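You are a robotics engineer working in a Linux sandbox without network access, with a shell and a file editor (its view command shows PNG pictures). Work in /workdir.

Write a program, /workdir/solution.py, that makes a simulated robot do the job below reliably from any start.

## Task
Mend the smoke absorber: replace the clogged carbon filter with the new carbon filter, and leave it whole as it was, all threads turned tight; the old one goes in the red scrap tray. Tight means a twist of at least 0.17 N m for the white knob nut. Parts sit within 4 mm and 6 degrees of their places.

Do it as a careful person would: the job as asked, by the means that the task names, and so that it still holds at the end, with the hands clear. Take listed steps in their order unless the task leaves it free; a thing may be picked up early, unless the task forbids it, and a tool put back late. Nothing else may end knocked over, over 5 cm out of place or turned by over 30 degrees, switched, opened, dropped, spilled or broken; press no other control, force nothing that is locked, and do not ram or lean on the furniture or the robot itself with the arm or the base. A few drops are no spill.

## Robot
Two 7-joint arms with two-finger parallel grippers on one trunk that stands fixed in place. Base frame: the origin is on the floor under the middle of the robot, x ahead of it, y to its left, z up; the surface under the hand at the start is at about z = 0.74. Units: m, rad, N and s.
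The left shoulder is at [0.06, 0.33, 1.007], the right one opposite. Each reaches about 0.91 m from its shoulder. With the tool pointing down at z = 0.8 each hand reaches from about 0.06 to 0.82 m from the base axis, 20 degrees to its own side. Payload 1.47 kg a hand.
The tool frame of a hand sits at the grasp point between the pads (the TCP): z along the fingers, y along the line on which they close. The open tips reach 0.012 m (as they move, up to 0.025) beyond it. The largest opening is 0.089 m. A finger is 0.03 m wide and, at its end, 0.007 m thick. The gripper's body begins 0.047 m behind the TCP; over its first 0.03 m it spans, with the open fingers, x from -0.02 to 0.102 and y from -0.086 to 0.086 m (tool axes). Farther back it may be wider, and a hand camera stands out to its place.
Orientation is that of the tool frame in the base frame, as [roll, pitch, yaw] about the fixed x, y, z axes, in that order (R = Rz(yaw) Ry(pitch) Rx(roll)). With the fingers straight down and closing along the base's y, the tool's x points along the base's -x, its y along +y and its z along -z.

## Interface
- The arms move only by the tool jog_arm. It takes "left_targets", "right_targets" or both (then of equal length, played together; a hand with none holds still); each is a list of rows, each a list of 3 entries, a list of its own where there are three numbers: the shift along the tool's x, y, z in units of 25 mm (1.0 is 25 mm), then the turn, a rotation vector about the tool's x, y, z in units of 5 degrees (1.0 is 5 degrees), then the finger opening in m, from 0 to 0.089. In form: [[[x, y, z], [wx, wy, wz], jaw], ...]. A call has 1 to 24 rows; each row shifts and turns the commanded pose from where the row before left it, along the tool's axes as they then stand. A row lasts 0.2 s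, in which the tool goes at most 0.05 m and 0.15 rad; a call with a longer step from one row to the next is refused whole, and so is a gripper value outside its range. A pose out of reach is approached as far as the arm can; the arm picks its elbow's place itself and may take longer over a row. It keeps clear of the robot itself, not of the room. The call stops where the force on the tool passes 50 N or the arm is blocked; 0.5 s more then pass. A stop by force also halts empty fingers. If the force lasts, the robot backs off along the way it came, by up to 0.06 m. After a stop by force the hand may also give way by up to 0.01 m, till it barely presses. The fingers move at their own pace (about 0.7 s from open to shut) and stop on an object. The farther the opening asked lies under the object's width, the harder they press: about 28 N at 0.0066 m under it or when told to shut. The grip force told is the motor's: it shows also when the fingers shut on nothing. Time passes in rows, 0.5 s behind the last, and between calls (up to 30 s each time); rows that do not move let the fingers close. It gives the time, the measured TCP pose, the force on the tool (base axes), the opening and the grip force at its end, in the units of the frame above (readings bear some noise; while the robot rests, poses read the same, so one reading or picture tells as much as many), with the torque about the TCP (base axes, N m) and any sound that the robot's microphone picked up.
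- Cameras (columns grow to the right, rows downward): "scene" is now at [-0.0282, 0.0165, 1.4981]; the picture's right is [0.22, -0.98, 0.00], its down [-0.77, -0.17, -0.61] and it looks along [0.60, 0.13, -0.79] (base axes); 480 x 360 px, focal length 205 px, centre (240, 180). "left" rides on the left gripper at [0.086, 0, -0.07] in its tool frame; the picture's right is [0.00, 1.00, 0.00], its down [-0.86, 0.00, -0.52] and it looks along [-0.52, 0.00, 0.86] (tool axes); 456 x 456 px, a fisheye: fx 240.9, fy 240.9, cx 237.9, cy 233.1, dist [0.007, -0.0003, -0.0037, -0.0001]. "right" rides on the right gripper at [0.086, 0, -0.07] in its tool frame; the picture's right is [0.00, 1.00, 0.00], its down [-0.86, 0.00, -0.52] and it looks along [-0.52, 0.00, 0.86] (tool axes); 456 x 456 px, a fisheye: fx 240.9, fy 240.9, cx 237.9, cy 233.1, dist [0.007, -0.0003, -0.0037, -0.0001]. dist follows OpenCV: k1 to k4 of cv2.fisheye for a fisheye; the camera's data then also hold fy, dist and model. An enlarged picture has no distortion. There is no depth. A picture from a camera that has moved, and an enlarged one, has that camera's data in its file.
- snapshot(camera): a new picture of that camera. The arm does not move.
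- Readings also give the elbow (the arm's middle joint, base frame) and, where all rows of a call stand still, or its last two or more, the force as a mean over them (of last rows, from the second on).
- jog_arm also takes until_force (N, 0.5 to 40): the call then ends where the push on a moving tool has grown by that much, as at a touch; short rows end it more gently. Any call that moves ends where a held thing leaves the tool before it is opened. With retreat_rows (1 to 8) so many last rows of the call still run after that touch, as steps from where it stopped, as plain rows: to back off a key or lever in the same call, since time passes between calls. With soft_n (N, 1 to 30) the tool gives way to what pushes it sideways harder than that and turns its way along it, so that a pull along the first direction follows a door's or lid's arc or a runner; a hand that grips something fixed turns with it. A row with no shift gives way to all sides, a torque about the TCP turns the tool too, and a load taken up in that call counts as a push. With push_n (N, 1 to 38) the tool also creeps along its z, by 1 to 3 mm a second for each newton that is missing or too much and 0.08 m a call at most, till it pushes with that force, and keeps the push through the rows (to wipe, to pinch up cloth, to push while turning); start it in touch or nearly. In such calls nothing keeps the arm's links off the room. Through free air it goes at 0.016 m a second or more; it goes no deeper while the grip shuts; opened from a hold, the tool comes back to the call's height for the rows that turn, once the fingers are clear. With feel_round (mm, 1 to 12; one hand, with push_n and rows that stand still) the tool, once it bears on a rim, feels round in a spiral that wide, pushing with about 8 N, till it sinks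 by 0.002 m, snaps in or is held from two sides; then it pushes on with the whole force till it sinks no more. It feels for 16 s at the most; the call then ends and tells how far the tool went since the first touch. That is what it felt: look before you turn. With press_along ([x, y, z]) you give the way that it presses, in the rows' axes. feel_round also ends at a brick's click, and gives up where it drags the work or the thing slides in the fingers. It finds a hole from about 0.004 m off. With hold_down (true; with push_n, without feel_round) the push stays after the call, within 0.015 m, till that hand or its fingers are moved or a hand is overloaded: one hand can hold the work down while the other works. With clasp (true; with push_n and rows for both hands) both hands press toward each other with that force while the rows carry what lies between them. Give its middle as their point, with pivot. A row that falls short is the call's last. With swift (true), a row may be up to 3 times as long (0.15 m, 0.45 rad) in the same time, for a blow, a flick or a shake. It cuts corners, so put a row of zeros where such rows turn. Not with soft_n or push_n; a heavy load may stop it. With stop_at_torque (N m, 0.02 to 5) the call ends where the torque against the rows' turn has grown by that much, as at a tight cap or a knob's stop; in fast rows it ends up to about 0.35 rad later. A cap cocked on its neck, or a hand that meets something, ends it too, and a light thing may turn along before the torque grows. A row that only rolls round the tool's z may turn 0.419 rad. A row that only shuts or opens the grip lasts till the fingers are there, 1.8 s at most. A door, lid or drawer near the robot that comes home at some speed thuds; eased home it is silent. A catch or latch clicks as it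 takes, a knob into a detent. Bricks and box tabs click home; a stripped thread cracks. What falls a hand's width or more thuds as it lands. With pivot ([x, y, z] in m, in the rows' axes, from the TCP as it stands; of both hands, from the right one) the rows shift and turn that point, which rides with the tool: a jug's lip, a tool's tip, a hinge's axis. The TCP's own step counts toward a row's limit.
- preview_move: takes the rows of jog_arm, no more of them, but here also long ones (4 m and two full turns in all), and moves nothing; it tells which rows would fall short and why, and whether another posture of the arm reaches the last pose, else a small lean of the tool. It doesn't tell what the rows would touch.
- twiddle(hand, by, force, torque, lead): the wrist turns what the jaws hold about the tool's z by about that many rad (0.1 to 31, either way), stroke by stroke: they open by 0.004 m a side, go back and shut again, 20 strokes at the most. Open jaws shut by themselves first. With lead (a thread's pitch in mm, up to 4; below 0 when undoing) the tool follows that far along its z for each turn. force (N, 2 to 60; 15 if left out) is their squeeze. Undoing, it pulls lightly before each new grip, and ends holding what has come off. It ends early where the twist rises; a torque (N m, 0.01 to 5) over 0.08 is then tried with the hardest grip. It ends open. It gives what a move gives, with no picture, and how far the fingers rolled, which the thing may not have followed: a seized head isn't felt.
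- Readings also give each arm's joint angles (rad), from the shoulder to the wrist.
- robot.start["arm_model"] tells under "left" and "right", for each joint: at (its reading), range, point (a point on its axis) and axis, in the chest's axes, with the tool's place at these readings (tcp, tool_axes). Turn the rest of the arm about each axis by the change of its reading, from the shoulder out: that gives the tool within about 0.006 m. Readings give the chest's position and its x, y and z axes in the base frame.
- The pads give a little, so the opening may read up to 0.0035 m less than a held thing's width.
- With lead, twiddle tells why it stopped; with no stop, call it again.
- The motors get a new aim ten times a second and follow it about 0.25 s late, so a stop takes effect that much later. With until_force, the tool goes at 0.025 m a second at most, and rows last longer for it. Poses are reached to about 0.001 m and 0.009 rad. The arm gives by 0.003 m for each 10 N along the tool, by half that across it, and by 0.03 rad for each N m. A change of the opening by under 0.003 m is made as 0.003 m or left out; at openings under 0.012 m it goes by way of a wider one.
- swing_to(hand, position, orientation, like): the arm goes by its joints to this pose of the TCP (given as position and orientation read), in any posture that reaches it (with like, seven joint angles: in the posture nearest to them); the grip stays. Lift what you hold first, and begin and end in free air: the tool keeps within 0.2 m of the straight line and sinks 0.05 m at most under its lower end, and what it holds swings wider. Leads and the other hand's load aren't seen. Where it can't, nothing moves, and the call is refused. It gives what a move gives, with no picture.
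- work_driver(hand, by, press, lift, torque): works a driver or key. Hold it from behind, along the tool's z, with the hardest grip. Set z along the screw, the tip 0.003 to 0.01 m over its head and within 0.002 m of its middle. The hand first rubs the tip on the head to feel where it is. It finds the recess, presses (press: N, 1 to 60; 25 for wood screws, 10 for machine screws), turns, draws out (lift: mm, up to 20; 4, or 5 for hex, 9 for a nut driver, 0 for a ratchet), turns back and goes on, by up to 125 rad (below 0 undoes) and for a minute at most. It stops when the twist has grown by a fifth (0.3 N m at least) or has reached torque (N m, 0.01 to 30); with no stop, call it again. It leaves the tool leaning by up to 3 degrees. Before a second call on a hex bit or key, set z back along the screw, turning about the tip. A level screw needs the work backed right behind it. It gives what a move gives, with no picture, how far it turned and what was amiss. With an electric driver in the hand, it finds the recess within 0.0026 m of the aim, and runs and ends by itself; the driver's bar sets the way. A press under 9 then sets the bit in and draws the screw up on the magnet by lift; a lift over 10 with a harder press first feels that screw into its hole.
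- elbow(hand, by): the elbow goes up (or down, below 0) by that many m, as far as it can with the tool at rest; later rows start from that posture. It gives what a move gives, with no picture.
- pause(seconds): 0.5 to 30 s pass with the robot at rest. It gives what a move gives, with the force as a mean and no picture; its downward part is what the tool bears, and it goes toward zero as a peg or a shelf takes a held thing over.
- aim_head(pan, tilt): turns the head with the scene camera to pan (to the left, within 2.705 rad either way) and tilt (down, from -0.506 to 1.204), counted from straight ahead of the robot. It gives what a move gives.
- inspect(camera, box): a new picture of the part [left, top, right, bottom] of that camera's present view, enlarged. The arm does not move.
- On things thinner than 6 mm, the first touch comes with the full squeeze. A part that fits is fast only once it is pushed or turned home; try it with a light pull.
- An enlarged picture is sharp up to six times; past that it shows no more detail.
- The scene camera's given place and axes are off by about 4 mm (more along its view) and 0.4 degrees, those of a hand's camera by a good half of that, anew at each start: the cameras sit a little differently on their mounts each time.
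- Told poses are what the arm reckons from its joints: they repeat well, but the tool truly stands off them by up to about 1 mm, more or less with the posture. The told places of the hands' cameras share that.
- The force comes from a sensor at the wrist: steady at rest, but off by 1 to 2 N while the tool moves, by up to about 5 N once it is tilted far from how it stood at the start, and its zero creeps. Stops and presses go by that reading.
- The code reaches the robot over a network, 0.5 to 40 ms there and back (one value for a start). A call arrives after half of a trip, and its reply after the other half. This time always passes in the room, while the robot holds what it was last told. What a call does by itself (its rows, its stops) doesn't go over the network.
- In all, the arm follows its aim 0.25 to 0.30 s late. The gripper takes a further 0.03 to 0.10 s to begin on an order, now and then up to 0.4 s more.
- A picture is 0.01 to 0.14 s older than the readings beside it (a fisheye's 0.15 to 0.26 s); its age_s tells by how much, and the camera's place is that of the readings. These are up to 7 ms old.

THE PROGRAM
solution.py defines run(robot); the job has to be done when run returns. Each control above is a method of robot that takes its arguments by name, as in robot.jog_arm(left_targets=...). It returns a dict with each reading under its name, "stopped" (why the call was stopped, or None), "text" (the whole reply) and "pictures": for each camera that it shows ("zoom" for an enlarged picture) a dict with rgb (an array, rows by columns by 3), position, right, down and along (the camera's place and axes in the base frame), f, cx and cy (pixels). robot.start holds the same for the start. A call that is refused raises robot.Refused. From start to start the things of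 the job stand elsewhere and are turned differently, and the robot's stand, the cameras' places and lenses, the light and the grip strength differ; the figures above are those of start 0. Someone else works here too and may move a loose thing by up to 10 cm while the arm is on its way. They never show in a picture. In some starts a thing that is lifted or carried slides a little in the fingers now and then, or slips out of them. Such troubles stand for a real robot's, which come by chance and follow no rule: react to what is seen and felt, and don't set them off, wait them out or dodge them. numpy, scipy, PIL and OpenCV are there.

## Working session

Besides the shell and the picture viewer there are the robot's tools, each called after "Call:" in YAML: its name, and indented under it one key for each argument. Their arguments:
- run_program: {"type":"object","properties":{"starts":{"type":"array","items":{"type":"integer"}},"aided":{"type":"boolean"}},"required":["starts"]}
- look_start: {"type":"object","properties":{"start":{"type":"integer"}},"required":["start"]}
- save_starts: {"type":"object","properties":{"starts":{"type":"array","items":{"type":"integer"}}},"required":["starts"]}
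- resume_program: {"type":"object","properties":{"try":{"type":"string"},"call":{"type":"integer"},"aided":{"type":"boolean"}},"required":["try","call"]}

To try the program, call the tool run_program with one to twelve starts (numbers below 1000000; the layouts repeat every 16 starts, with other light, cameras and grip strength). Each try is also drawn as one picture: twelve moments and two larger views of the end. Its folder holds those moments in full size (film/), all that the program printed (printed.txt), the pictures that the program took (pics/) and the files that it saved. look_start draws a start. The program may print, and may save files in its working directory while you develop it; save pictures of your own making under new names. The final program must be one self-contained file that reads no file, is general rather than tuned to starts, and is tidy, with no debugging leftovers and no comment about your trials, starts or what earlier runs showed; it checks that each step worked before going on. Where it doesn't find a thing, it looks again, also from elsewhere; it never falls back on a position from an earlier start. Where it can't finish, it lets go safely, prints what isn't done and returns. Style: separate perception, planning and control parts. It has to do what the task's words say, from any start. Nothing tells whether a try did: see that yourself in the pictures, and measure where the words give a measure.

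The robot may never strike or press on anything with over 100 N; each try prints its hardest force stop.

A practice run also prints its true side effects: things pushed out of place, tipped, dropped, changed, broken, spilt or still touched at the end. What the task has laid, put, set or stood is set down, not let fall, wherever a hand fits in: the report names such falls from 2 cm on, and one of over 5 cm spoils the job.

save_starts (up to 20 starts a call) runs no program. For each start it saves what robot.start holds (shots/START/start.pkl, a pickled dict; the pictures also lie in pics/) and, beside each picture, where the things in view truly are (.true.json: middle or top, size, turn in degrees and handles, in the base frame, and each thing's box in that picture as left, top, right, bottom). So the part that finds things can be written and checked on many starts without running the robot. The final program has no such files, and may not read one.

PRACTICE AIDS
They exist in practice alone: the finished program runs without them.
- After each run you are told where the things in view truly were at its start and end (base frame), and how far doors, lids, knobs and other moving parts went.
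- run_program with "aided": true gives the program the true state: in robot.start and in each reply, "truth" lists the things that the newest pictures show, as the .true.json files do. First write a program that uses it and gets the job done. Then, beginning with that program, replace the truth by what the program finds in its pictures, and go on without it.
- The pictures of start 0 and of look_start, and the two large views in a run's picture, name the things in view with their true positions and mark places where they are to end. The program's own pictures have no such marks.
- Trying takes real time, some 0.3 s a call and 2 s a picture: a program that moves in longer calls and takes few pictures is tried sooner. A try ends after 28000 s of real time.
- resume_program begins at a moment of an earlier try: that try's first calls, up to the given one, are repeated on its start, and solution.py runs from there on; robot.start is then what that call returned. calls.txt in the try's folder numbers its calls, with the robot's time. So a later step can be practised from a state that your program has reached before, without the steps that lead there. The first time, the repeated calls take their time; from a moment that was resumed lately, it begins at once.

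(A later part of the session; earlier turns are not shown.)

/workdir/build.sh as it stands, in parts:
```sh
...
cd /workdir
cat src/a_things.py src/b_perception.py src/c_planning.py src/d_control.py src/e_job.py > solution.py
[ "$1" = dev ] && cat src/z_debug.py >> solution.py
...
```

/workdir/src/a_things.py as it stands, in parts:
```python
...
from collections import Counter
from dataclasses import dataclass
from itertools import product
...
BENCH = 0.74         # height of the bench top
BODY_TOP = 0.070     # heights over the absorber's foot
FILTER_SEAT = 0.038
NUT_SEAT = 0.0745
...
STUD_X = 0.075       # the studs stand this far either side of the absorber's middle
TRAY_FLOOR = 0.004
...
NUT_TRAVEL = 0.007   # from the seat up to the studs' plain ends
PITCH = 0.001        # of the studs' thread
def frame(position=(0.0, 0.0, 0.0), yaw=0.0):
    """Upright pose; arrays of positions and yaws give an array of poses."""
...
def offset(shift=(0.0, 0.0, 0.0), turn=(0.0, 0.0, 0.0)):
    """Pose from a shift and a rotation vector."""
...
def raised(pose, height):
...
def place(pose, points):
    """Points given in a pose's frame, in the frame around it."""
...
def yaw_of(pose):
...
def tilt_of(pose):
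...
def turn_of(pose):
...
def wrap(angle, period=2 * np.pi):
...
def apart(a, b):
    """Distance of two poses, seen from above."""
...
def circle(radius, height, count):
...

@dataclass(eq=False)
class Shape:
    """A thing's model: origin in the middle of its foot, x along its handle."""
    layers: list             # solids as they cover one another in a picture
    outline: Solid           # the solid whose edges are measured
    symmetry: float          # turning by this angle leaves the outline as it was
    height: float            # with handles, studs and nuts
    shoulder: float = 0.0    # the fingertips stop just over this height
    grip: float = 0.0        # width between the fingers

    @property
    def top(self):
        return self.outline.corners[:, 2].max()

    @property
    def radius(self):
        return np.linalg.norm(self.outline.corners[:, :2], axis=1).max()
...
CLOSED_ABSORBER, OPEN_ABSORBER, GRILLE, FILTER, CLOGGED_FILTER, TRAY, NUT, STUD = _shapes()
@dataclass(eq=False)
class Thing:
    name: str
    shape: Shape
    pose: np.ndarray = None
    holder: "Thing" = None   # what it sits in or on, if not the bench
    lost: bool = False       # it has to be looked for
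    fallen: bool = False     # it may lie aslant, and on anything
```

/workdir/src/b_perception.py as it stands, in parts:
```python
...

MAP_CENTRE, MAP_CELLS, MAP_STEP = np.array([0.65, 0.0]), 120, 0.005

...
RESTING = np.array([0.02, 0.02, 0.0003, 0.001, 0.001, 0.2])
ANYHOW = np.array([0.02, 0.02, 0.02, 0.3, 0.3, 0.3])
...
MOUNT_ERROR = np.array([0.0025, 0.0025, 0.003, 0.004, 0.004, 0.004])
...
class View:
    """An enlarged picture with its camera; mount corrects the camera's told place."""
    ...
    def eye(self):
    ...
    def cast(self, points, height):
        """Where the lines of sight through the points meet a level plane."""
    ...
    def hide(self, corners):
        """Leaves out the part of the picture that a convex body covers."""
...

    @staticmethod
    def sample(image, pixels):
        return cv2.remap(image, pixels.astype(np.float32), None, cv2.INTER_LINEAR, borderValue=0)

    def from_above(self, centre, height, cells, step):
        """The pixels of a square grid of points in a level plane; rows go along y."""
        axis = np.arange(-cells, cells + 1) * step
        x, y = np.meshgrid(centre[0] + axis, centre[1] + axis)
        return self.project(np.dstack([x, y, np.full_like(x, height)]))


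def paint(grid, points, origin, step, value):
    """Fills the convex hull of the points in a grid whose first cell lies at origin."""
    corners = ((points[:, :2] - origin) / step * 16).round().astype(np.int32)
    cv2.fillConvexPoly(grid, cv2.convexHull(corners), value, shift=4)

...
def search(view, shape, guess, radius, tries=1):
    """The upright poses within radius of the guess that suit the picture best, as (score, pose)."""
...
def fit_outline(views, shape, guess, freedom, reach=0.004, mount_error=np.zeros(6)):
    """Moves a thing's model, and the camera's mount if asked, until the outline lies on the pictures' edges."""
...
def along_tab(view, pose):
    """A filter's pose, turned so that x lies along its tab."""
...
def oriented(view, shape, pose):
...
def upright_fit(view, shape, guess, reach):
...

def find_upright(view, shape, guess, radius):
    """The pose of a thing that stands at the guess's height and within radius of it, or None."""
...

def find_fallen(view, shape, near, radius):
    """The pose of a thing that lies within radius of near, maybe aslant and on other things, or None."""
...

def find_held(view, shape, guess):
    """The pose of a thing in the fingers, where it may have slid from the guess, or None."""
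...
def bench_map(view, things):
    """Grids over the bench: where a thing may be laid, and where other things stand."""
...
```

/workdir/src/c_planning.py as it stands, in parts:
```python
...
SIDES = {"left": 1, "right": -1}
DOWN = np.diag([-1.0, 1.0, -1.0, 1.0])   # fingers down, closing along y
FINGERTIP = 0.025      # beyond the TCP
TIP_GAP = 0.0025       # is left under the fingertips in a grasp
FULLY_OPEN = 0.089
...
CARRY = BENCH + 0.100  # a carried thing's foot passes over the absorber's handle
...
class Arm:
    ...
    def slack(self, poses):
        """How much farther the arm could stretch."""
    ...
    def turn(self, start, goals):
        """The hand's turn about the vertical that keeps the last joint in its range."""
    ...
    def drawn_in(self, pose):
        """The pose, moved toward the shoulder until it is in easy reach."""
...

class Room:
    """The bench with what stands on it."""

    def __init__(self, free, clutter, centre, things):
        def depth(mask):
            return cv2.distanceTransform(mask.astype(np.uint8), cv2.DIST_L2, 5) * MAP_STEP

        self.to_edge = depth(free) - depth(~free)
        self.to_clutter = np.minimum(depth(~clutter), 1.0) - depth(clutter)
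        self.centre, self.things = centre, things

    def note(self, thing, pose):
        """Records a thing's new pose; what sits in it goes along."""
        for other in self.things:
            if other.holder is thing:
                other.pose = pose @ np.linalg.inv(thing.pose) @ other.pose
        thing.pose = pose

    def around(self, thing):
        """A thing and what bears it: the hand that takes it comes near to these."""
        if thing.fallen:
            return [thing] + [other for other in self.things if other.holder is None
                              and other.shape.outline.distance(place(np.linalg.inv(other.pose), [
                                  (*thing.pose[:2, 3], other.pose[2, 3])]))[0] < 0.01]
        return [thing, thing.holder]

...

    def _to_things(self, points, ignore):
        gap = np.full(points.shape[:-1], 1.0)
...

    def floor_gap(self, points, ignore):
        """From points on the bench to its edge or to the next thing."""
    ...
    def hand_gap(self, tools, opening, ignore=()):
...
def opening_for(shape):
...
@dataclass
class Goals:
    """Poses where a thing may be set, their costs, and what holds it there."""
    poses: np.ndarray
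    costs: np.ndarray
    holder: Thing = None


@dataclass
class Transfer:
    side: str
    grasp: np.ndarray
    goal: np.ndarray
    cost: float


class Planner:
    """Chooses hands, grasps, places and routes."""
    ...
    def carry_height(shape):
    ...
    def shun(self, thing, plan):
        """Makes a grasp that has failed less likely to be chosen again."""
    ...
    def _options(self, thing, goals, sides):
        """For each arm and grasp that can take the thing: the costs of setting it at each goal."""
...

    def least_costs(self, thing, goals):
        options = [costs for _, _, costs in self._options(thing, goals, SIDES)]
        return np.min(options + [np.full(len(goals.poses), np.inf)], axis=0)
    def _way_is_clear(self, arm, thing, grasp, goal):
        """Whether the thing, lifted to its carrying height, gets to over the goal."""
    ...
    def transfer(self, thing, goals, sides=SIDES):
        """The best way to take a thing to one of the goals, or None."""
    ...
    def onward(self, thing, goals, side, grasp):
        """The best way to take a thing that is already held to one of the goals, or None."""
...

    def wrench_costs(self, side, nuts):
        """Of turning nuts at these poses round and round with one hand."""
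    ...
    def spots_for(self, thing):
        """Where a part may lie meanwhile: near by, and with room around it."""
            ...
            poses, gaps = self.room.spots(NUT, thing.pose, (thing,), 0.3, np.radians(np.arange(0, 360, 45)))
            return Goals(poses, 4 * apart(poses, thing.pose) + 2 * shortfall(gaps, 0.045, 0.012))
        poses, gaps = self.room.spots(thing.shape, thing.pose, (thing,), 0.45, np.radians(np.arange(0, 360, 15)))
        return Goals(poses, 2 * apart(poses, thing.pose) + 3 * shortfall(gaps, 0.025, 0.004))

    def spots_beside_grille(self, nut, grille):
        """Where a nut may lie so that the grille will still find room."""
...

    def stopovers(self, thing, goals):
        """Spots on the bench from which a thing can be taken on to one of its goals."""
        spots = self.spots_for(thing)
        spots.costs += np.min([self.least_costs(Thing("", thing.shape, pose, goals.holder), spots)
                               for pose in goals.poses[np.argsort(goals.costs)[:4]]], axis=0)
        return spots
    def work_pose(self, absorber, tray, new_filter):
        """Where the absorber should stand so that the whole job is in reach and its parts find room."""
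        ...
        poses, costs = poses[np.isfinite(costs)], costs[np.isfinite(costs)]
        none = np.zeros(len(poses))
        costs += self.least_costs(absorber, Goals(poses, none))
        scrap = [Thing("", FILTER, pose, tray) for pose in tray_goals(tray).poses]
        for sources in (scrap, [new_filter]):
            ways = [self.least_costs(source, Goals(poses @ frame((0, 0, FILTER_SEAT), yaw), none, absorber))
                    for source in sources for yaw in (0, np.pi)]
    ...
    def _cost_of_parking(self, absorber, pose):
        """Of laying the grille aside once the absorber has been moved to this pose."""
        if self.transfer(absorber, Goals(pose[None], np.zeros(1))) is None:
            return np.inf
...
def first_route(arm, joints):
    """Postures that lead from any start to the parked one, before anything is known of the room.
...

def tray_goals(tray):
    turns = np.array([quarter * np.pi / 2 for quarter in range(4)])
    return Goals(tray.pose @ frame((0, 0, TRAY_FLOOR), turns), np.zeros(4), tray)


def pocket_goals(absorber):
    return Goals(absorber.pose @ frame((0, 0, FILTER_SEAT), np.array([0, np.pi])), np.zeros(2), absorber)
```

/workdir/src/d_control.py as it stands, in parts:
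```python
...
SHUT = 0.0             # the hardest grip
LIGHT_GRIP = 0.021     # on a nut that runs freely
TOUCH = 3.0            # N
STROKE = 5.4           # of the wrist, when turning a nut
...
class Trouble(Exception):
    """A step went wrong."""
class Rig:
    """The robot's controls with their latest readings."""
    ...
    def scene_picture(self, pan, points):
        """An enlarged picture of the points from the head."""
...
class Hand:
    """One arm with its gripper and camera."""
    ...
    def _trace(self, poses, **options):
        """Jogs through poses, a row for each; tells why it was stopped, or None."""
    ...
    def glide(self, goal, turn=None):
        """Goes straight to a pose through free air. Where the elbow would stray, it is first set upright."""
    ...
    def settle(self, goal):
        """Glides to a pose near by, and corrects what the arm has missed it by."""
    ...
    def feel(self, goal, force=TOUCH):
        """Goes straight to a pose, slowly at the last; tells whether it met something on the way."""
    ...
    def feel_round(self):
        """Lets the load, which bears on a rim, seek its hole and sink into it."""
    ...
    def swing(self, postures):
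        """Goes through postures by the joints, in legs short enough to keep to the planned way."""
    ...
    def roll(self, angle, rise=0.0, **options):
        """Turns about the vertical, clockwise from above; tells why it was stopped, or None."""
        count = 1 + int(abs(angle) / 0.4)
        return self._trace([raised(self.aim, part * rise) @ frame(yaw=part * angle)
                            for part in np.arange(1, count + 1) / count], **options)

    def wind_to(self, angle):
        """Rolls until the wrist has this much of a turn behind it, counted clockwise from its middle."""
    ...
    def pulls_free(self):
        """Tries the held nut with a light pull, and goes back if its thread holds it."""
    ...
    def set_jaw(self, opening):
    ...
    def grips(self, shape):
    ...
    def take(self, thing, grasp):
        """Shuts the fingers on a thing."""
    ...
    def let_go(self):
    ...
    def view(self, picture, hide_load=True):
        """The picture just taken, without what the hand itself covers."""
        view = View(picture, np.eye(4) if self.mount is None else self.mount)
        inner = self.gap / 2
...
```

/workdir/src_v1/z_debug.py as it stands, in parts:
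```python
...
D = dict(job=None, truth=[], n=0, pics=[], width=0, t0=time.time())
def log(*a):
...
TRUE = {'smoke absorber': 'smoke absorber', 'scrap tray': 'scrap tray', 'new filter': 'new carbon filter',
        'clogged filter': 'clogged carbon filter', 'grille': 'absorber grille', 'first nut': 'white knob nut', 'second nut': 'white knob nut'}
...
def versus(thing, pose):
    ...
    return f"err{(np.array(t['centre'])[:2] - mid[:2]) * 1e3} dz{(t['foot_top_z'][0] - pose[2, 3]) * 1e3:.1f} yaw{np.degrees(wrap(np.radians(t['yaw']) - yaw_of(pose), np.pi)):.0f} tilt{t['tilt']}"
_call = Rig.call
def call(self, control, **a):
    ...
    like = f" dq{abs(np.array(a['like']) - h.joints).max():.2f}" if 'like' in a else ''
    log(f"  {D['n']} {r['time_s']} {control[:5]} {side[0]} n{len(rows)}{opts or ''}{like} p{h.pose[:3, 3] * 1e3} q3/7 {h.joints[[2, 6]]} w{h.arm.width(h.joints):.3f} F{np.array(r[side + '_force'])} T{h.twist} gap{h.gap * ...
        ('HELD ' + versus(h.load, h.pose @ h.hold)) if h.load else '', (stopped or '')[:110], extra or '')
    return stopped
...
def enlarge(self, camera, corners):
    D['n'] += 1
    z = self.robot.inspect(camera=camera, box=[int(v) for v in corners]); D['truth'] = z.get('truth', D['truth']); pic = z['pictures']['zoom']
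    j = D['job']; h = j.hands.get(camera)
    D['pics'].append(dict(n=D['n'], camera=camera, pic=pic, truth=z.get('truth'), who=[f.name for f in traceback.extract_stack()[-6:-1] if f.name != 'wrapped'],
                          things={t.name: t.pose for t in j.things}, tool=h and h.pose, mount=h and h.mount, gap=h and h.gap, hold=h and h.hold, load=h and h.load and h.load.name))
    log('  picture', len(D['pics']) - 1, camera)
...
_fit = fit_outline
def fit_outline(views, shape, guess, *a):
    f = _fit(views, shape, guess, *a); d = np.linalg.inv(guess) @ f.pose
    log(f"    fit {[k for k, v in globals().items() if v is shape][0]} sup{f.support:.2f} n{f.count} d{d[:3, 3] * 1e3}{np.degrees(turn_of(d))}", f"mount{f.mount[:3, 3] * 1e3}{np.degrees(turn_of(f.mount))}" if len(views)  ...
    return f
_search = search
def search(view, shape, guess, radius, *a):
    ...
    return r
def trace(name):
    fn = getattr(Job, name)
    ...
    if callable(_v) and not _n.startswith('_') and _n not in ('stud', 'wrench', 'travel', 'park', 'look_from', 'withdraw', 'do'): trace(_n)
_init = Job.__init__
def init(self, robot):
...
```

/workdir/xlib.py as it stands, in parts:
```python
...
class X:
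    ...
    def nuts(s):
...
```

```bash
cd /workdir && python - <<'EOF'
def sub(path, old, new, count=1):
    s = open(path).read()
    assert s.count(old) >= 1, (path, old)
    open(path, 'w').write(s.replace(old, new, count))
def between(path, a, b, new):
    s = open(path).read()
    i = s.index(a); j = s.index(b, i) if b else len(s)
    open(path, 'w').write(s[:i] + new + s[j:])
A, B, C, Dd = 'src/a_things.py', 'src/b_perception.py', 'src/c_planning.py', 'src/d_control.py'
between(A, "@dataclass(eq=False)\nclass Thing", None, '''class Thing:
    """A thing with its pose, which follows that of its holder."""

    def __init__(self, name, shape, pose, holder=None):
        self.name, self.shape = name, shape
        self.holder = holder   # what it sits in or on, if not the bench
        self.pose = pose
        self.lost = False      # it has to be looked for
        self.fallen = False    # it may lie aslant, and on anything

    @property
    def pose(self):
        return self.holder.pose @ self._seat if self.holder else self._seat

    @pose.setter
    def pose(self, pose):
        self._seat = np.linalg.inv(self.holder.pose) @ pose if self.holder else pose


class Kit:
    """The things of the job."""

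    def __init__(self):
        self.absorber = Thing("smoke absorber", CLOSED_ABSORBER, frame())
        self.tray = Thing("scrap tray", TRAY, frame())
        self.new_filter = Thing("new filter", FILTER, frame())
        self.old_filter = Thing("clogged filter", CLOGGED_FILTER, frame((0, 0, FILTER_SEAT)), self.absorber)
        self.grille = Thing("grille", GRILLE, frame((0, 0, BODY_TOP)), self.absorber)
        self.nuts = [Thing(name, NUT, frame((x, 0, NUT_SEAT)), self.absorber)
                     for name, x in (("first nut", -STUD_X), ("second nut", STUD_X))]
        self.things = [self.absorber, self.tray, self.new_filter, self.old_filter, self.grille, *self.nuts]

    @property
    def loose(self):
        return [thing for thing in self.things if thing.holder is None]

    def stud(self, nut, rise=0.0):
        """The pose of a nut on its stud, this far over its seat."""
        return self.absorber.pose @ frame((STUD_X if self.nuts.index(nut) else -STUD_X, 0, NUT_SEAT + rise))

    def put(self, thing, pose, holder=None):
        thing.holder, thing.fallen = holder, False
        thing.pose = pose
        self.absorber.shape = CLOSED_ABSORBER if self.grille.holder else OPEN_ABSORBER
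''')

between(B, "def find_fallen", "def find_held", '''def sightings(view, shape, near, radius, heights):
    """The likeliest places of a thing within radius of near, at any of these heights over the bench."""
    hits = [hit for height in heights
            for hit in search(view, shape, frame((*near[:2, 3], BENCH + height), yaw_of(near)), radius, 4)]
    return [pose for score, pose in sorted(hits, key=lambda hit: -hit[0]) if score > 0.3]


def find_fallen(view, shape, guess):
    """The pose of a thing that shows about where the guess does, but may lie aslant and at any height, or None."""
    leans = np.vstack([np.zeros(3), circle(0.35, 0.0, 0 if shape is NUT else 6)])
    guesses = []
    for height in LANDINGS:
        centre = view.cast(guess[:3, 3] + (0, 0, shape.top), BENCH + height + shape.top) - (0, 0, shape.top)
        pose = search(view, shape, frame(centre, yaw_of(guess)), shape.radius / 2)[0][1]
        guesses += [pose @ offset(turn=lean) for lean in leans]
    pose = best_fit([view], shape, guesses, ANYHOW, shape.radius / 6)
    return pose if pose is None else oriented(view, shape, pose)


''')
sub(B, "MAP_CENTRE, MAP_CELLS", "LANDINGS = (0.0, 0.025, 0.05, NUT_SEAT)   # heights at which a fallen thing is looked for\n\nMAP_CENTRE, MAP_CELLS")

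between(C, "class Room:", "    def _to_things", '''class Room:
    """The bench with what stands on it."""

    def __init__(self, free, clutter, kit):
        def depth(mask):
            return cv2.distanceTransform(mask.astype(np.uint8), cv2.DIST_L2, 5) * MAP_STEP

        self.to_edge = depth(free) - depth(~free)
        self.to_clutter = np.minimum(depth(~clutter), 1.0) - depth(clutter)
        self.origin = MAP_CENTRE
        self.centre = kit.absorber.pose[:2, 3]
        self.things = kit.things

    def around(self, thing):
        """A thing and what bears it: the hand that takes it comes near to these."""
        if not thing.fallen:
            return [thing, thing.holder]
        foot = np.array([[*thing.pose[:2, 3], BENCH]])
        return [thing] + [other for other in self.things if self._to_thing(foot, other)[0] < 0.01]

    def _look_up(self, grid, points):
        cells = np.clip(np.rint((points[..., :2] - self.origin) / MAP_STEP) + MAP_CELLS, 0, 2 * MAP_CELLS).astype(int)
        return grid[cells[..., 1], cells[..., 0]]

''')
between(C, "    def _to_things", "    def floor_gap", '''    @staticmethod
    def _to_thing(points, thing):
        local = (points - thing.pose[:3, 3]) @ thing.pose[:3, :3]
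        beyond = abs(local[..., :2]) - thing.shape.outline.corners.max(0)[:2]
        beyond = np.concatenate([beyond, local[..., 2:] - thing.shape.height], -1)
        return np.linalg.norm(np.maximum(beyond, 0), axis=-1) + np.minimum(beyond.max(-1), 0)

    def _to_things(self, points, ignore):
        gap = np.ones(points.shape[:-1])
        for thing in self.things:
            if thing.holder is None and thing not in ignore:
                gap = np.minimum(gap, self._to_thing(points, thing))
        return gap

''')
between(C, "@dataclass\nclass Goals", "@dataclass\nclass Transfer", '''class Goals:
    """Poses where a thing may be set, with their costs; they follow the thing that is to hold it."""

    def __init__(self, poses, holder=None, costs=0.0):
        self.place = Thing("", None, np.reshape(poses, (-1, 4, 4)), holder)
        self.holder = holder
        self.costs = costs + np.zeros(len(self.poses))

    @property
    def poses(self):
        return self.place.pose


''')
s = open(C).read()
s = s.replace("Goals(poses, 4 * apart", "Goals(poses, costs=4 * apart").replace("Goals(poses, 2 * apart", "Goals(poses, costs=2 * apart")
s = s.replace('''        none = np.zeros(len(poses))
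        costs += self.least_costs(absorber, Goals(poses, none))
''', '''        costs += self.least_costs(absorber, Goals(poses))
''').replace("Goals(poses @ frame((0, 0, FILTER_SEAT), yaw), none, absorber)", "Goals(poses @ frame((0, 0, FILTER_SEAT), yaw), absorber)")
s = s.replace("Goals(pose[None], np.zeros(1))", "Goals(pose)")
s = s.replace('''    def least_costs(self, thing, goals):
        options = [costs for _, _, costs in self._options(thing, goals, SIDES)]''', '''    def least_costs(self, thing, goals, sides=SIDES):
        options = [costs for _, _, costs in self._options(thing, goals, sides)]''')
s = s.replace("def stopovers(self, thing, goals):", "def stopovers(self, thing, goals, sides):").replace("goals.holder), spots)\n", "goals.holder), spots, sides)\n")
s = s.replace('''    def wrench_costs(''', '''    def vantage(self, thing, plan):
        """A place for the held thing short of its goal, from where the camera sees past it."""
        arm = self.arms[plan.side]
        back = -frame(yaw=yaw_of(plan.goal @ plan.grasp))[:3, 0]
        for distance in (0.045, 0.035, 0.025):
            pose = frame(distance * back) @ plan.goal
            if (self._way_is_clear(arm, thing, plan.grasp, pose)
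                    and arm.slack(raised(pose, CARRY - pose[2, 3]) @ plan.grasp) > 0):
                return pose
        return None

    def wrench_costs(''')
s = s[:s.index("def tray_goals")] + '''def tray_goals(tray):
    return Goals(tray.pose @ frame((0, 0, TRAY_FLOOR), np.arange(4) * np.pi / 2), tray)


def seat_goals(absorber, height):
    return Goals(absorber.pose @ frame((0, 0, height), (0.0, np.pi)), absorber)
'''
open(C, 'w').write(s)
sub(Dd, '''        """Turns about the vertical, clockwise from above; tells why it was stopped, or None."""
        count = 1 + int(abs(angle) / 0.4)
        return self._trace([raised(self.aim, part * rise) @ frame(yaw=part * angle)
                            for part in np.arange(1, count + 1) / count], **options)
''', '''        """Turns clockwise, seen from above, about the load or the TCP; tells why it was stopped, or None."""
        centre = (self.aim @ self.hold if self.load else self.aim)[:3, 3]
        count = 1 + int(abs(angle) / 0.4)
        return self._trace([frame(centre + (0, 0, part * rise), -part * angle) @ frame(-centre) @ self.aim
                            for part in np.arange(1, count + 1) / count], **options)
''')
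EOF
cat > src/e_job.py <<'EOF'


# ======================================================================================
# The job
# ======================================================================================

LOOSE = 0.13           # a thing that was moved, or has fallen, is looked for this far around
LOOKOUT = BENCH + 0.13
CLEAR = CARRY + FINGERTIP + 0.01   # at this height the TCP passes over all the things
WINDS = (0.0, 2.1, -2.1)           # three sides to look from
TIGHT = 0.26           # N m; the job asks for 0.17 at least
TRIES = 8


def around(pose, radius, height=0.0):
    return place(frame(pose[:3, 3]), circle(radius, height, 12))


class Scout:
    """Moves the cameras about, and keeps the things' places up to date."""

    def __init__(self, rig, hands, kit):
        self.rig, self.hands, self.kit = rig, hands, kit
        self.room = self.planner = None

    # ---- getting about ----

    def _go(self, hand, pose):
        miss = np.linalg.inv(hand.pose) @ pose
        if np.linalg.norm(miss[:3, 3]) > 0.004 or np.linalg.norm(turn_of(miss)) > 0.03:
            route = self.planner.route(hand.arm, hand.joints, pose, hand.jaw)
            if route is None:
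                raise Trouble(f"there is no clear way for the {hand.side} hand")
            hand.swing(route)

    def park(self, but=None):
        for hand in self.hands.values():
            if hand is not but:
                self._go(hand, hand.arm.parked)

    def look_from(self, hand, pose, shape):
        """Brings an empty hand to where a thing under this pose of the tool is in good view."""
        height = max(pose[2, 3] + (0.036 if shape is NUT else 0.06), CLEAR)
        pose = hand.arm.drawn_in(raised(pose, height - pose[2, 3]))
        opening = 0.05 if shape is NUT else FULLY_OPEN
        if self.room.hand_gap(pose, opening) < 0.015:
            opening = opening_for(shape)
        hand.set_jaw(min(hand.jaw, opening))
        self.park(but=hand)
        self._go(hand, pose)
        hand.set_jaw(opening)

    def nearest_hand(self, pose):
        tool = frame((*pose[:2, 3], LOOKOUT)) @ DOWN
        return max(self.hands.values(), key=lambda hand: min(hand.arm.slack(tool), 0.03) + 0.01 * hand.is_calibrated)

    # ---- with the head's camera ----

    def _head_views(self):
        for pan, side in ((0.0, 0.42), (0.25, 0.6), (-0.25, 0.6)):
            yield View(self.rig.scene_picture(pan, list(product((0.25, 1.0), (-side, side), (BENCH,)))))

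    def survey(self):
        """Finds the things on the bench, and the room between them."""
        for view in self._head_views():
            poses = {thing: find_on_bench(view, thing.shape) for thing in self.kit.loose}
            missing = [thing.name for thing, pose in poses.items() if pose is None]
            if not missing:
                break
        else:
            raise Trouble(f"the {missing[0]} is not to be seen")
        for thing, pose in poses.items():
            thing.pose = pose
        self.room = Room(*bench_map(view, self.kit.loose), self.kit)
        self.planner = Planner({side: hand.arm for side, hand in self.hands.items()}, self.room)

    # ---- with a hand's camera ----

    def _without_twins(self, view, thing):
        """The view without the other things that look like this one."""
        twins = self.kit.nuts if thing.shape is NUT else [self.kit.grille] * (thing.shape is FILTER)
        for twin in twins:
            if twin is not thing and not twin.lost and (twin.shape is NUT or not thing.fallen):
                view.hide(place(twin.pose, twin.shape.outline.corners))
        return view

    def _view_of(self, hand, thing, pose, margin=0.017):
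        return hand.view(hand.picture(around(pose, thing.shape.radius + margin, thing.shape.top)))

    def sight(self, hand, thing):
        """Measures a thing's pose from where the hand is; gives the view, or None if it does not show there."""
        view = self._view_of(hand, thing, thing.pose)
        if thing.fallen:
            pose = find_fallen(view, thing.shape, thing.pose)
        else:
            pose = find_upright(view, thing.shape, thing.pose, 0.02 if thing.shape is NUT else 0.07)
        if pose is None:
            return None
        thing.pose = pose
        return view

    def confirm(self, hand, thing):
        """Measures the pose of a thing that has to be about where it is thought to be; gives the view."""
        expected = thing.pose
        view = self.sight(hand, thing)
        if view is None:
            self.kit.put(thing, expected)
            thing.lost, thing.fallen = True, thing not in (self.kit.absorber, self.kit.tray)
            raise Trouble(f"the {thing.name} is not at its place")
        if apart(thing.pose, expected) > 0.02:
            raise Trouble(f"the {thing.name} has been moved")
        return view

    def locate(self, hand, thing, grasp):
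        """Measures a thing's pose from over its grasp."""
        self.calibrate(hand)
        self.look_from(hand, thing.pose @ grasp, thing.shape)
        if thing.holder is self.kit.absorber:
            thing.pose = oriented(self.confirm(hand, thing.holder), thing.shape, thing.pose)
        if thing.holder is not self.kit.absorber or thing.shape is NUT:
            self.confirm(hand, thing)

    def calibrate(self, hand):
        """Measures the mount of a hand's camera, from three sides of the absorber."""
        if hand.is_calibrated:
            return
        absorber, views = self.kit.absorber, []
        surveyed = absorber.pose
        for wind in WINDS:
            self.look_from(hand, hand.arm.upright((*absorber.pose[:2, 3], LOOKOUT), wind), absorber.shape)
            views.append(self.confirm(hand, absorber))
        fit = fit_outline(views, absorber.shape, absorber.pose, RESTING, 0.009, MOUNT_ERROR)
        if not fit.is_good:
            raise Trouble("the views of the absorber do not agree")
        absorber.pose = frame((*fit.pose[:2, 3], BENCH), yaw_of(fit.pose))
        if not any(other.is_calibrated for other in self.hands.values()):
            self.room.correct((absorber.pose - surveyed)[:2, 3], but=absorber)
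        hand.mount = fit.mount

    def check_hold(self, hand):
        """Measures how the load sits in the fingers."""
        shape = hand.load.shape
        picture = hand.picture(around(hand.load_pose, 1.1 * shape.radius + 0.006, shape.top))
        pose = find_held(hand.view(picture, hide_load=False), shape, hand.load_pose)
        if pose is not None:
            hand.hold = np.linalg.inv(hand.pose) @ pose

    def measure_stud(self, hand, stud):
        """The place of the stud under a held nut, as near as a close look tells it."""
        fit = upright_fit(hand.view(hand.picture(around(stud, 0.02, 0.005))), STUD, stud, 0.003)
        return fit.pose if fit.support > 0.4 else stud

    # ---- lost things ----

    def find_lost(self):
        for thing in self.kit.things:
            if thing.lost:
                if not any(self._find_near(thing, near) for near in self._likely_places(thing)):
                    raise Trouble(f"the {thing.name} is not to be found")
                thing.lost = False

    def _likely_places(self, thing):
        """Its last place first, then those that the head's camera shows."""
        yield thing.pose
        self.park()
        for view in self._head_views():
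            poses = sightings(self._without_twins(view, thing), thing.shape, frame((*MAP_CENTRE, BENCH)), 0.45, [0.0])
            yield from [pose for pose in poses if self.room.floor_gap(pose[:3, 3], self.kit.things) > 0][:2]

    def _find_near(self, thing, near):
        """Looks around a place from three sides; tells whether the thing was found."""
        hand, shape = self.nearest_hand(near), thing.shape
        for wind in WINDS:
            self.look_from(hand, hand.arm.upright((*near[:2, 3], LOOKOUT), wind), GRILLE)
            view = self._without_twins(self._view_of(hand, thing, frame((*near[:2, 3], BENCH)), LOOSE), thing)
            for pose in sightings(view, shape, near, LOOSE, LANDINGS if thing.fallen else [0.0])[:3]:
                thing.pose = pose
                if self.sight(hand, thing):
                    self._settle(thing)
                    return True
        thing.pose = near
        return False

    def _settle(self, thing):
        """Takes a fallen thing that lies flat on the bare bench as set down."""
        pose = thing.pose
        if tilt_of(pose) < 0.06 and pose[2, 3] < BENCH + 0.006 and set(self.room.around(thing)) == {thing}:
            self.kit.put(thing, frame((*pose[:2, 3], BENCH), yaw_of(pose)))


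class Handler:
    """Takes things up and sets them down."""

    def __init__(self, scout):
        self.scout, self.hands, self.kit = scout, scout.hands, scout.kit
        self.origin = None   # where the thing in hand came from

    @property
    def planner(self):
        return self.scout.planner

    def move(self, thing, goals):
        """Takes a thing to one of its goals, unless it lies well where it is."""
        if goals.holder is None and thing.holder is None and not thing.fallen:
            plan = self.planner.transfer(thing, goals)
            if plan and np.allclose(plan.goal, thing.pose, atol=0.002):
                return
        self.deliver(self.fetch(thing, goals), goals)

    def fetch(self, thing, goals, sides=SIDES):
        """Takes a thing up with a hand and a grasp that suit its goals, by way of the bench if need be."""
        if self.planner.transfer(thing, goals, sides) is None:
            stopovers = self.planner.stopovers(thing, goals, sides)
            self.deliver(self._pick(thing, stopovers, SIDES), stopovers)
        return self._pick(thing, goals, sides)

    def _plan(self, thing, goals, sides):
        plan = self.planner.transfer(thing, goals, sides)
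        if plan is None:
            raise Trouble(f"there is no way to move the {thing.name}")
        return plan

    def _pick(self, thing, goals, sides):
        plan = self._plan(thing, goals, sides)
        hand = self.hands[plan.side]
        self.scout.locate(hand, thing, plan.grasp)
        plan = self._plan(thing, goals, [hand.side])
        try:
            if abs(hand.arm.turn(hand.pose, thing.pose @ plan.grasp)) > 0.3:
                self.scout.look_from(hand, thing.pose @ plan.grasp, thing.shape)
            self.reach(hand, thing, plan.grasp)
            hand.take(thing, plan.grasp)
        except Trouble:
            self.planner.shun(thing, plan)
            raise
        self.origin = None if thing.fallen else Goals(thing.pose, thing.holder)
        self.lift(hand)
        return hand

    def reach(self, hand, thing, grasp):
        """Brings the open fingers down around a thing's handle."""
        over = thing.pose @ frame((0, 0, thing.shape.height - thing.shape.shoulder + 0.006)) @ grasp
        hand.set_jaw(opening_for(thing.shape))
        hand.settle(raised(over, max(hand.aim[2, 3] - over[2, 3] - 0.005, 0.0)))
        target = thing.pose @ grasp
        met = (thing.fallen and hand.feel(over)) or hand.feel(target)
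        if met and np.linalg.norm(hand.pose[:3, 3] - target[:3, 3]) > 0.004:
            raise Trouble(f"the fingers met something over the {thing.name}")

    def lift(self, hand):
        """Raises the load to its carrying height."""
        thing = hand.load
        self.kit.put(thing, hand.load_pose)
        rise = self.planner.carry_height(thing.shape) - place(thing.pose, thing.shape.outline.corners)[:, 2].min()
        if rise > 0.002 and hand.feel(raised(hand.aim, rise), 20.0 if thing is self.kit.absorber else 7.0):
            raise Trouble(f"the {thing.name} is caught")

    def _carry(self, hand, goal):
        over = raised(goal, self.planner.carry_height(hand.load.shape) - goal[2, 3]) @ np.linalg.inv(hand.hold)
        hand.glide(over, hand.arm.turn(hand.aim, over))

    def line_up(self, hand, goals):
        """Carries the load to over a goal, and looks at both; gives the goal as it is seen."""
        thing, holder = hand.load, goals.holder
        for _ in range(3):
            plan = self.planner.onward(thing, goals, hand.side, np.linalg.inv(hand.hold))
            if plan is None:
                raise Trouble(f"there is no way to bring the {thing.name} to its place")
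            goal = Goals(plan.goal, holder)
            vantage = None if holder is None else plan.goal if thing.shape is NUT else self.planner.vantage(thing, plan)
            if vantage is not None:
                self._carry(hand, vantage)
                if not self.scout.sight(hand, holder):
                    holder.lost = True
                    raise Trouble(f"the {holder.name} is not at its place")
            if apart(goal.poses[0], plan.goal) < 0.015:
                self._carry(hand, goal.poses[0])
                if thing is not self.kit.absorber:
                    self.scout.check_hold(hand)
                return goal.poses[0]
        raise Trouble(f"the {holder.name} does not stay in place")

    def lower(self, hand, goal, fitting):
        """Lowers the load by touch; tells whether it is borne at the goal. A fitting load is helped home."""
        target = goal @ np.linalg.inv(hand.hold)
        hand.settle(raised(target, hand.aim[2, 3] - target[2, 3]))
        if not hand.feel(raised(target, -0.008), 10.0 if hand.load is self.kit.absorber else TOUCH):
            return False
        if fitting and hand.pose[2, 3] - target[2, 3] > 0.002:
            hand.feel_round()
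        return abs(hand.pose[2, 3] - target[2, 3]) < (0.003 if fitting else 0.005)

    def deliver(self, hand, goals):
        """Sets the load down at one of its goals, and looks whether it lies there."""
        thing = hand.load
        for _ in range(3):
            goal = self.line_up(hand, goals)
            if self.lower(hand, goal, goals.holder is self.kit.absorber):
                break
            self.lift(hand)
        else:
            if goals.holder:
                goals.holder.lost = True
            raise Trouble(f"the {thing.name} does not come down at its place")
        hand.let_go()
        self.kit.put(thing, goal, goals.holder)
        self.scout.locate(self.withdraw(hand), thing, np.linalg.inv(hand.hold))

    def withdraw(self, hand):
        """Takes an empty hand up and off whatever is between its fingers."""
        if hand.aim[2, 3] < CLEAR - 0.003:
            if hand.gap > max(hand.jaw + 0.002, 0.003):
                hand.set_jaw(min(hand.gap + 0.012, FULLY_OPEN))
            hand.glide(raised(hand.aim, CLEAR - hand.aim[2, 3]))
        return hand

    def free_hands(self):
        """Gets the hands empty and clear: a load goes back where it came from, or else onto the bench."""
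        for hand in self.hands.values():
            if hand.load:
                origin, self.origin = self.origin, None
                hand.set_jaw(SHUT)
                self.lift(hand)
                self.deliver(hand, origin or self.planner.spots_for(hand.load))
            self.withdraw(hand)

    def give_up(self):
        """Leaves the hands empty; a load that has no other place is set down on what is under it."""
        with suppress(Trouble):
            self.free_hands()
        for hand in self.hands.values():
            with suppress(Trouble):
                if hand.load:
                    hand.feel(raised(hand.aim, BENCH - 0.005 - hand.load_pose[2, 3]))
                    hand.let_go()
                self.withdraw(hand)


class Job:
    def __init__(self, robot):
        rig = Rig(robot)
        self.kit = Kit()
        self.hands = {side: Hand(rig, side) for side in SIDES}
        self.scout = Scout(rig, self.hands, self.kit)
        self.handler = Handler(self.scout)
        self.home = None   # where the absorber stood

    @property
    def planner(self):
        return self.scout.planner

    def steps(self):
        kit, (first, second) = self.kit, self.kit.nuts
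        return [("find the things", self.get_ready),
                ("bring the absorber within reach", self.bring_within_reach),
                ("take the first nut off", lambda: self.take_off(first)),
                ("take the second nut off", lambda: self.take_off(second)),
                ("lay the grille aside", lambda: self.handler.move(kit.grille, self.planner.spots_for(kit.grille))),
                ("put the clogged filter in the tray", lambda: self.handler.move(kit.old_filter, tray_goals(kit.tray))),
                ("fit the new filter", lambda: self.handler.move(kit.new_filter, seat_goals(kit.absorber, FILTER_SEAT))),
                ("fit the grille", lambda: self.handler.move(kit.grille, seat_goals(kit.absorber, BODY_TOP))),
                ("screw the first nut tight", lambda: self.screw_on(first)),
                ("screw the second nut tight", lambda: self.screw_on(second)),
                ("put the absorber back", self.put_back),
                ("take the hands away", self.scout.park)]

    def attempt(self, step):
        """Does a step; after a trouble it tidies up and begins the step anew."""
        for tries_left in reversed(range(TRIES)):
            try:
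                self.handler.free_hands()
                self.scout.find_lost()
                return step()
            except Trouble:
                if not tries_left:
                    raise

    # ---- the absorber's place ----

    def get_ready(self):
        for hand in self.hands.values():
            hand.swing(first_route(hand.arm, hand.joints))
        self.scout.survey()

    def bring_within_reach(self):
        absorber = self.kit.absorber
        self.scout.calibrate(self.scout.nearest_hand(absorber.pose))
        if self.home is None:
            self.home = absorber.pose
        pose = self.planner.work_pose(absorber, self.kit.tray, self.kit.new_filter)
        if pose is None:
            raise Trouble("no place on the bench puts the absorber in reach")
        self.handler.move(absorber, Goals(pose))

    def put_back(self):
        absorber = self.kit.absorber
        moved = apart(self.home, absorber.pose) > 0.01 or abs(wrap(yaw_of(self.home) - yaw_of(absorber.pose))) > 0.1
        if moved and self.planner.transfer(absorber, Goals(self.home)):
            self.handler.move(absorber, Goals(self.home))

    # ---- nuts ----

    def wrench(self, nut):
        """The hand that suits turning this nut."""
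        costs = {hand: self.planner.wrench_costs(side, self.kit.stud(nut)[None])[0] for side, hand in self.hands.items()}
        if not np.isfinite(min(costs.values())):
            raise Trouble(f"the {nut.name} is out of reach")
        return min(costs, key=costs.get)

    def reach_for(self, nut, wind):
        """Brings the open fingers around a nut on its stud, with the wrist wound to this angle."""
        hand = self.wrench(nut)
        grasp = frame((0, 0, TIP_GAP + FINGERTIP)) @ DOWN
        upright = hand.arm.upright((nut.pose @ grasp)[:3, 3])
        self.scout.locate(hand, nut, np.linalg.inv(nut.pose) @ upright)
        hand.jaw = opening_for(NUT)
        hand.wind_to(wind)
        nut.pose = frame(nut.pose[:3, 3], yaw_of(hand.aim) + np.pi)
        self.handler.reach(hand, nut, grasp)
        return hand, grasp

    def rise_of(self, nut):
        return nut.pose[2, 3] - BENCH - NUT_SEAT

    def unscrew(self, nut):
        """Turns a nut off its stud; gives the hand that then holds it."""
        hand, grasp = self.reach_for(nut, STROKE / 2)
        for _ in range(16):
            hand.set_jaw(SHUT if self.rise_of(nut) < PITCH / 2 else LIGHT_GRIP)
            if not hand.grips(NUT):
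                raise Trouble(f"the fingers missed the {nut.name}")
            rise = min(PITCH * STROKE / (2 * np.pi), NUT_TRAVEL - self.rise_of(nut))
            if hand.roll(-STROKE, rise):
                raise Trouble(f"the {nut.name} does not turn")
            nut.pose = raised(nut.pose, rise)
            if self.rise_of(nut) > NUT_TRAVEL - PITCH / 2 and hand.pulls_free():
                hand.take(nut, grasp)
                self.handler.origin = None
                self.handler.lift(hand)
                return hand
            hand.set_jaw(opening_for(NUT))
            hand.roll(STROKE)
        raise Trouble(f"the {nut.name} does not come off")

    def take_off(self, nut):
        if nut.holder:
            hand = self.unscrew(nut)
            self.handler.deliver(hand, self.planner.spots_beside_grille(nut, self.kit.grille))
        else:
            self.handler.move(nut, self.planner.spots_beside_grille(nut, self.kit.grille))

    def start_thread(self, nut):
        """Sets a nut on its stud, and turns it until the thread holds it."""
        goals = Goals(self.kit.stud(nut, NUT_TRAVEL) @ frame(yaw=np.radians(np.arange(0, 360, 30))), self.kit.absorber)
        hand = self.handler.fetch(nut, goals, [self.wrench(nut).side])
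        for _ in range(3):
            height = self.handler.line_up(hand, goals)[2, 3]
            hand.wind_to(-STROKE / 2)
            stud = self.scout.measure_stud(hand, self.kit.stud(nut))
            if self.handler.lower(hand, frame((*stud[:2, 3], height), yaw_of(hand.load_pose)), fitting=True):
                hand.set_jaw(LIGHT_GRIP)
                hand.roll(STROKE, -1.5 * PITCH, stop_at_torque=0.2)
                if not hand.pulls_free():
                    hand.let_go()
                    self.kit.put(nut, self.kit.stud(nut, NUT_TRAVEL - PITCH), self.kit.absorber)
                    self.handler.withdraw(hand)
                    return
                hand.set_jaw(SHUT)
            self.handler.lift(hand)
        raise Trouble(f"the {nut.name} does not take its thread")

    def screw_on(self, nut):
        if nut.holder is None:
            self.start_thread(nut)
        hand, _ = self.reach_for(nut, -STROKE / 2)
        for _ in range(14):
            hand.set_jaw(LIGHT_GRIP)
            sink = min(PITCH * STROKE / (2 * np.pi), self.rise_of(nut))
            stiff = hand.roll(STROKE, -sink, stop_at_torque=0.15)
            nut.pose = raised(nut.pose, 0.0 if stiff else -sink)
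            hand.set_jaw(opening_for(NUT))
            if (stiff or sink < PITCH / 10) and self.tighten(hand):
                return self.check_seat(hand, nut)
            hand.wind_to(-STROKE / 2)
        raise Trouble(f"the {nut.name} does not get tight")

    @staticmethod
    def tighten(hand):
        """Tells whether the nut takes the torque, and takes it again without turning on."""
        hand.wind_to(-1.0)
        for attempt in range(4):
            turned = hand.tighten(TIGHT)
            if turned is None or (attempt and turned < 0.15):
                return turned is not None
        return False

    def check_seat(self, hand, nut):
        """Feels whether a tight nut is down on the grille; one that has jammed higher up is taken off again."""
        seated = frame((*hand.aim[:2, 3], BENCH + NUT_SEAT + NUT.top + FINGERTIP), yaw_of(hand.aim) + np.pi) @ DOWN
        hand.glide(raised(seated, NUT_TRAVEL + 0.004))
        hand.set_jaw(0.014)
        if not hand.feel(raised(seated, -0.004)):
            raise Trouble(f"the {nut.name} is not on its stud")
        rise = hand.pose[2, 3] - seated[2, 3]
        self.handler.withdraw(hand)
        nut.pose = self.kit.stud(nut, rise if rise > 0.0025 else 0.0)
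        if rise > 0.0025:
            self.take_off(nut)
            raise Trouble(f"the {nut.name} has jammed over its seat")


def run(robot):
    job = Job(robot)
    steps = job.steps()
    for done, (_, step) in enumerate(steps):
        try:
            job.attempt(step)
        except Trouble as trouble:
            job.handler.give_up()
            print(f"Stopped, since {trouble}. Not done: {'; '.join(name for name, _ in steps[done:])}.")
            return
    print("The smoke absorber is mended.")
EOF
python - <<'EOF'
def sub(path, old, new, count=1):
    s = open(path).read()
    assert s.count(old) >= 1, (path, old)
    open(path, 'w').write(s.replace(old, new, count))
A, B, C, Dd = ['/workdir/src/' + n for n in ('a_things.py', 'b_perception.py', 'c_planning.py', 'd_control.py')]
sub(A, "from dataclasses import", "from contextlib import suppress\nfrom dataclasses import")
sub(B, "def find_upright(", '''def find_on_bench(view, shape):
    """The pose of a thing in a picture of the whole bench, or None."""
    score, pose = search(view, shape, frame((*MAP_CENTRE, BENCH)), 0.45, 3)[0]
    if score < 0.62:
        return None
    return along_tab(view, upright_fit(view, shape, pose, 0.004).pose) if shape is FILTER else pose


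def find_upright(''')
sub(C, "    def around(self, thing):", '''    def correct(self, shift, but):
        """Shifts all that was surveyed, once the survey's error is known from one thing."""
        self.origin = self.origin + shift
        for thing in self.things:
            if thing.holder is None and thing is not but:
                thing.pose = frame((*shift, 0.0)) @ thing.pose

    def around(self, thing):''')
sub(Dd, '''    @property
    def load_pose(self):''', '''    @property
    def is_calibrated(self):
        return self.mount is not None

    @property
    def load_pose(self):''')
sub(Dd, "np.eye(4) if self.mount is None else self.mount)", "self.mount if self.is_calibrated else np.eye(4))")
Z = '/workdir/src/z_debug.py'
s = open(Z).read()
i, j = s.index("def trace(name)"), s.index("_init = Job.__init__")
s = s[:i] + '''def trace(cls, name):
    fn = getattr(cls, name)
    def wrapped(self, *a, **k):
        names = [x.name if isinstance(x, Thing) else x.side for x in a if isinstance(x, (Thing, Hand))]
        if name != 'sight': log(name.upper(), *names)
        try:
            r = fn(self, *a, **k)
        except Trouble as t:
            if not hasattr(t, 'logged'): t.logged = True; log('TROUBLE in', name, t)
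            raise
        if name == 'sight': log('SIGHT', *names, r is not None, 'fallen' * a[1].fallen, versus(a[1], a[1].pose), f"mytilt{np.degrees(tilt_of(a[1].pose)):.0f}")
        if name == 'check_hold': log('HOLD', versus(a[0].load, a[0].load_pose))
        return r
    setattr(cls, name, wrapped)
for _c, _names in ((Scout, 'survey sight locate check_hold measure_stud _find_near'), (Handler, 'move _pick reach line_up lower deliver give_up lift'),
                   (Job, 'get_ready bring_within_reach put_back unscrew take_off start_thread screw_on check_seat reach_for')):
    for _n in _names.split(): trace(_c, _n)
_attempt = Job.attempt
_find_lost = Scout.find_lost
def find_lost(self):
    try: _find_lost(self)
    except Trouble as t:
        log('TROUBLE in find_lost', t); raise
Scout.find_lost = find_lost
''' + s[j:]
s = s.replace("for t in j.things", "for t in j.kit.things").replace(" T{h.twist} ", " T{r[side + '_ft_torque'][2]} ").replace("h.pose @ h.hold", "h.load_pose")
s = s.replace("""    log(f"  {D['n']} {r['time_s']}""", """    watch(r.get('truth'))
    log(f"  {D['n']} {r['time_s']}""")
s = s.replace("_call = Rig.call", '''LAST = {}
def watch(truth):
    held = [TRUE.get(h.load.name) for h in D['job'].hands.values() if h.load]
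    if 'smoke absorber' in held: LAST.clear(); return
    for t in truth or []:
        if 'centre' not in t or t['name'] not in list(TRUE.values()) + ['leaflet']: continue
        c = np.array(t['centre']); old = LAST.setdefault(t['name'], [])
        if t['name'] in held: old.clear(); continue
        d = [np.linalg.norm(c - o) for o in old]
        if len(old) == (2 if 'nut' in t['name'] else 1) and min(d) > 0.006: log('EVENT', t['name'], 'moved', old[int(np.argmin(d))] * 1e3, '->', c * 1e3, 'tilt', t['tilt'])
        if d and (min(d) < 0.02 or len(old) == (2 if 'nut' in t['name'] else 1)): old[int(np.argmin(d))] = c
        else: old.append(c)
_call = Rig.call''')
s = s.replace("pic = z['pictures']['zoom']\n", "pic = z['pictures']['zoom']; watch(z.get('truth'))\n")
s = s.replace("(stopped or '')[:110]", "(stopped or '')[:200]")
s = s.replace("    f = _fit(views, shape, guess, *a); d = np.linalg.inv(guess) @ f.pose\n", "    f = _fit(views, shape, guess, *a); d = np.linalg.inv(guess) @ f.pose\n    if any(x.name == 'best_fit' for x in traceback.extract_stack()[-4:]): D.setdefault('fits', []).append((f.support * f.count, f.support, f.count)); return f\n")
s = s.replace("_search = search", '''_best_fit = best_fit
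def best_fit(views, shape, guesses, *a):
    D['fits'] = []; p = _best_fit(views, shape, guesses, *a); d = np.linalg.inv(guesses[0]) @ p if p is not None else np.eye(4)
    log(f"    best {[k for k, v in globals().items() if v is shape][0]} {p is not None} sup/n {np.array(max(D['fits'])[1:])} d{d[:3, 3] * 1e3}{np.degrees(turn_of(d))}")
    return p
_search = search''')
open(Z, 'w').write(s)
EOF
./build.sh dev; awk 'length>120{print FILENAME": "FNR}' src/[a-e]*.py
```

```text
1869 solution.py
src/b_perception.py: 331
src/c_planning.py: 441
src/e_job.py: 360
src/e_job.py: 405
```

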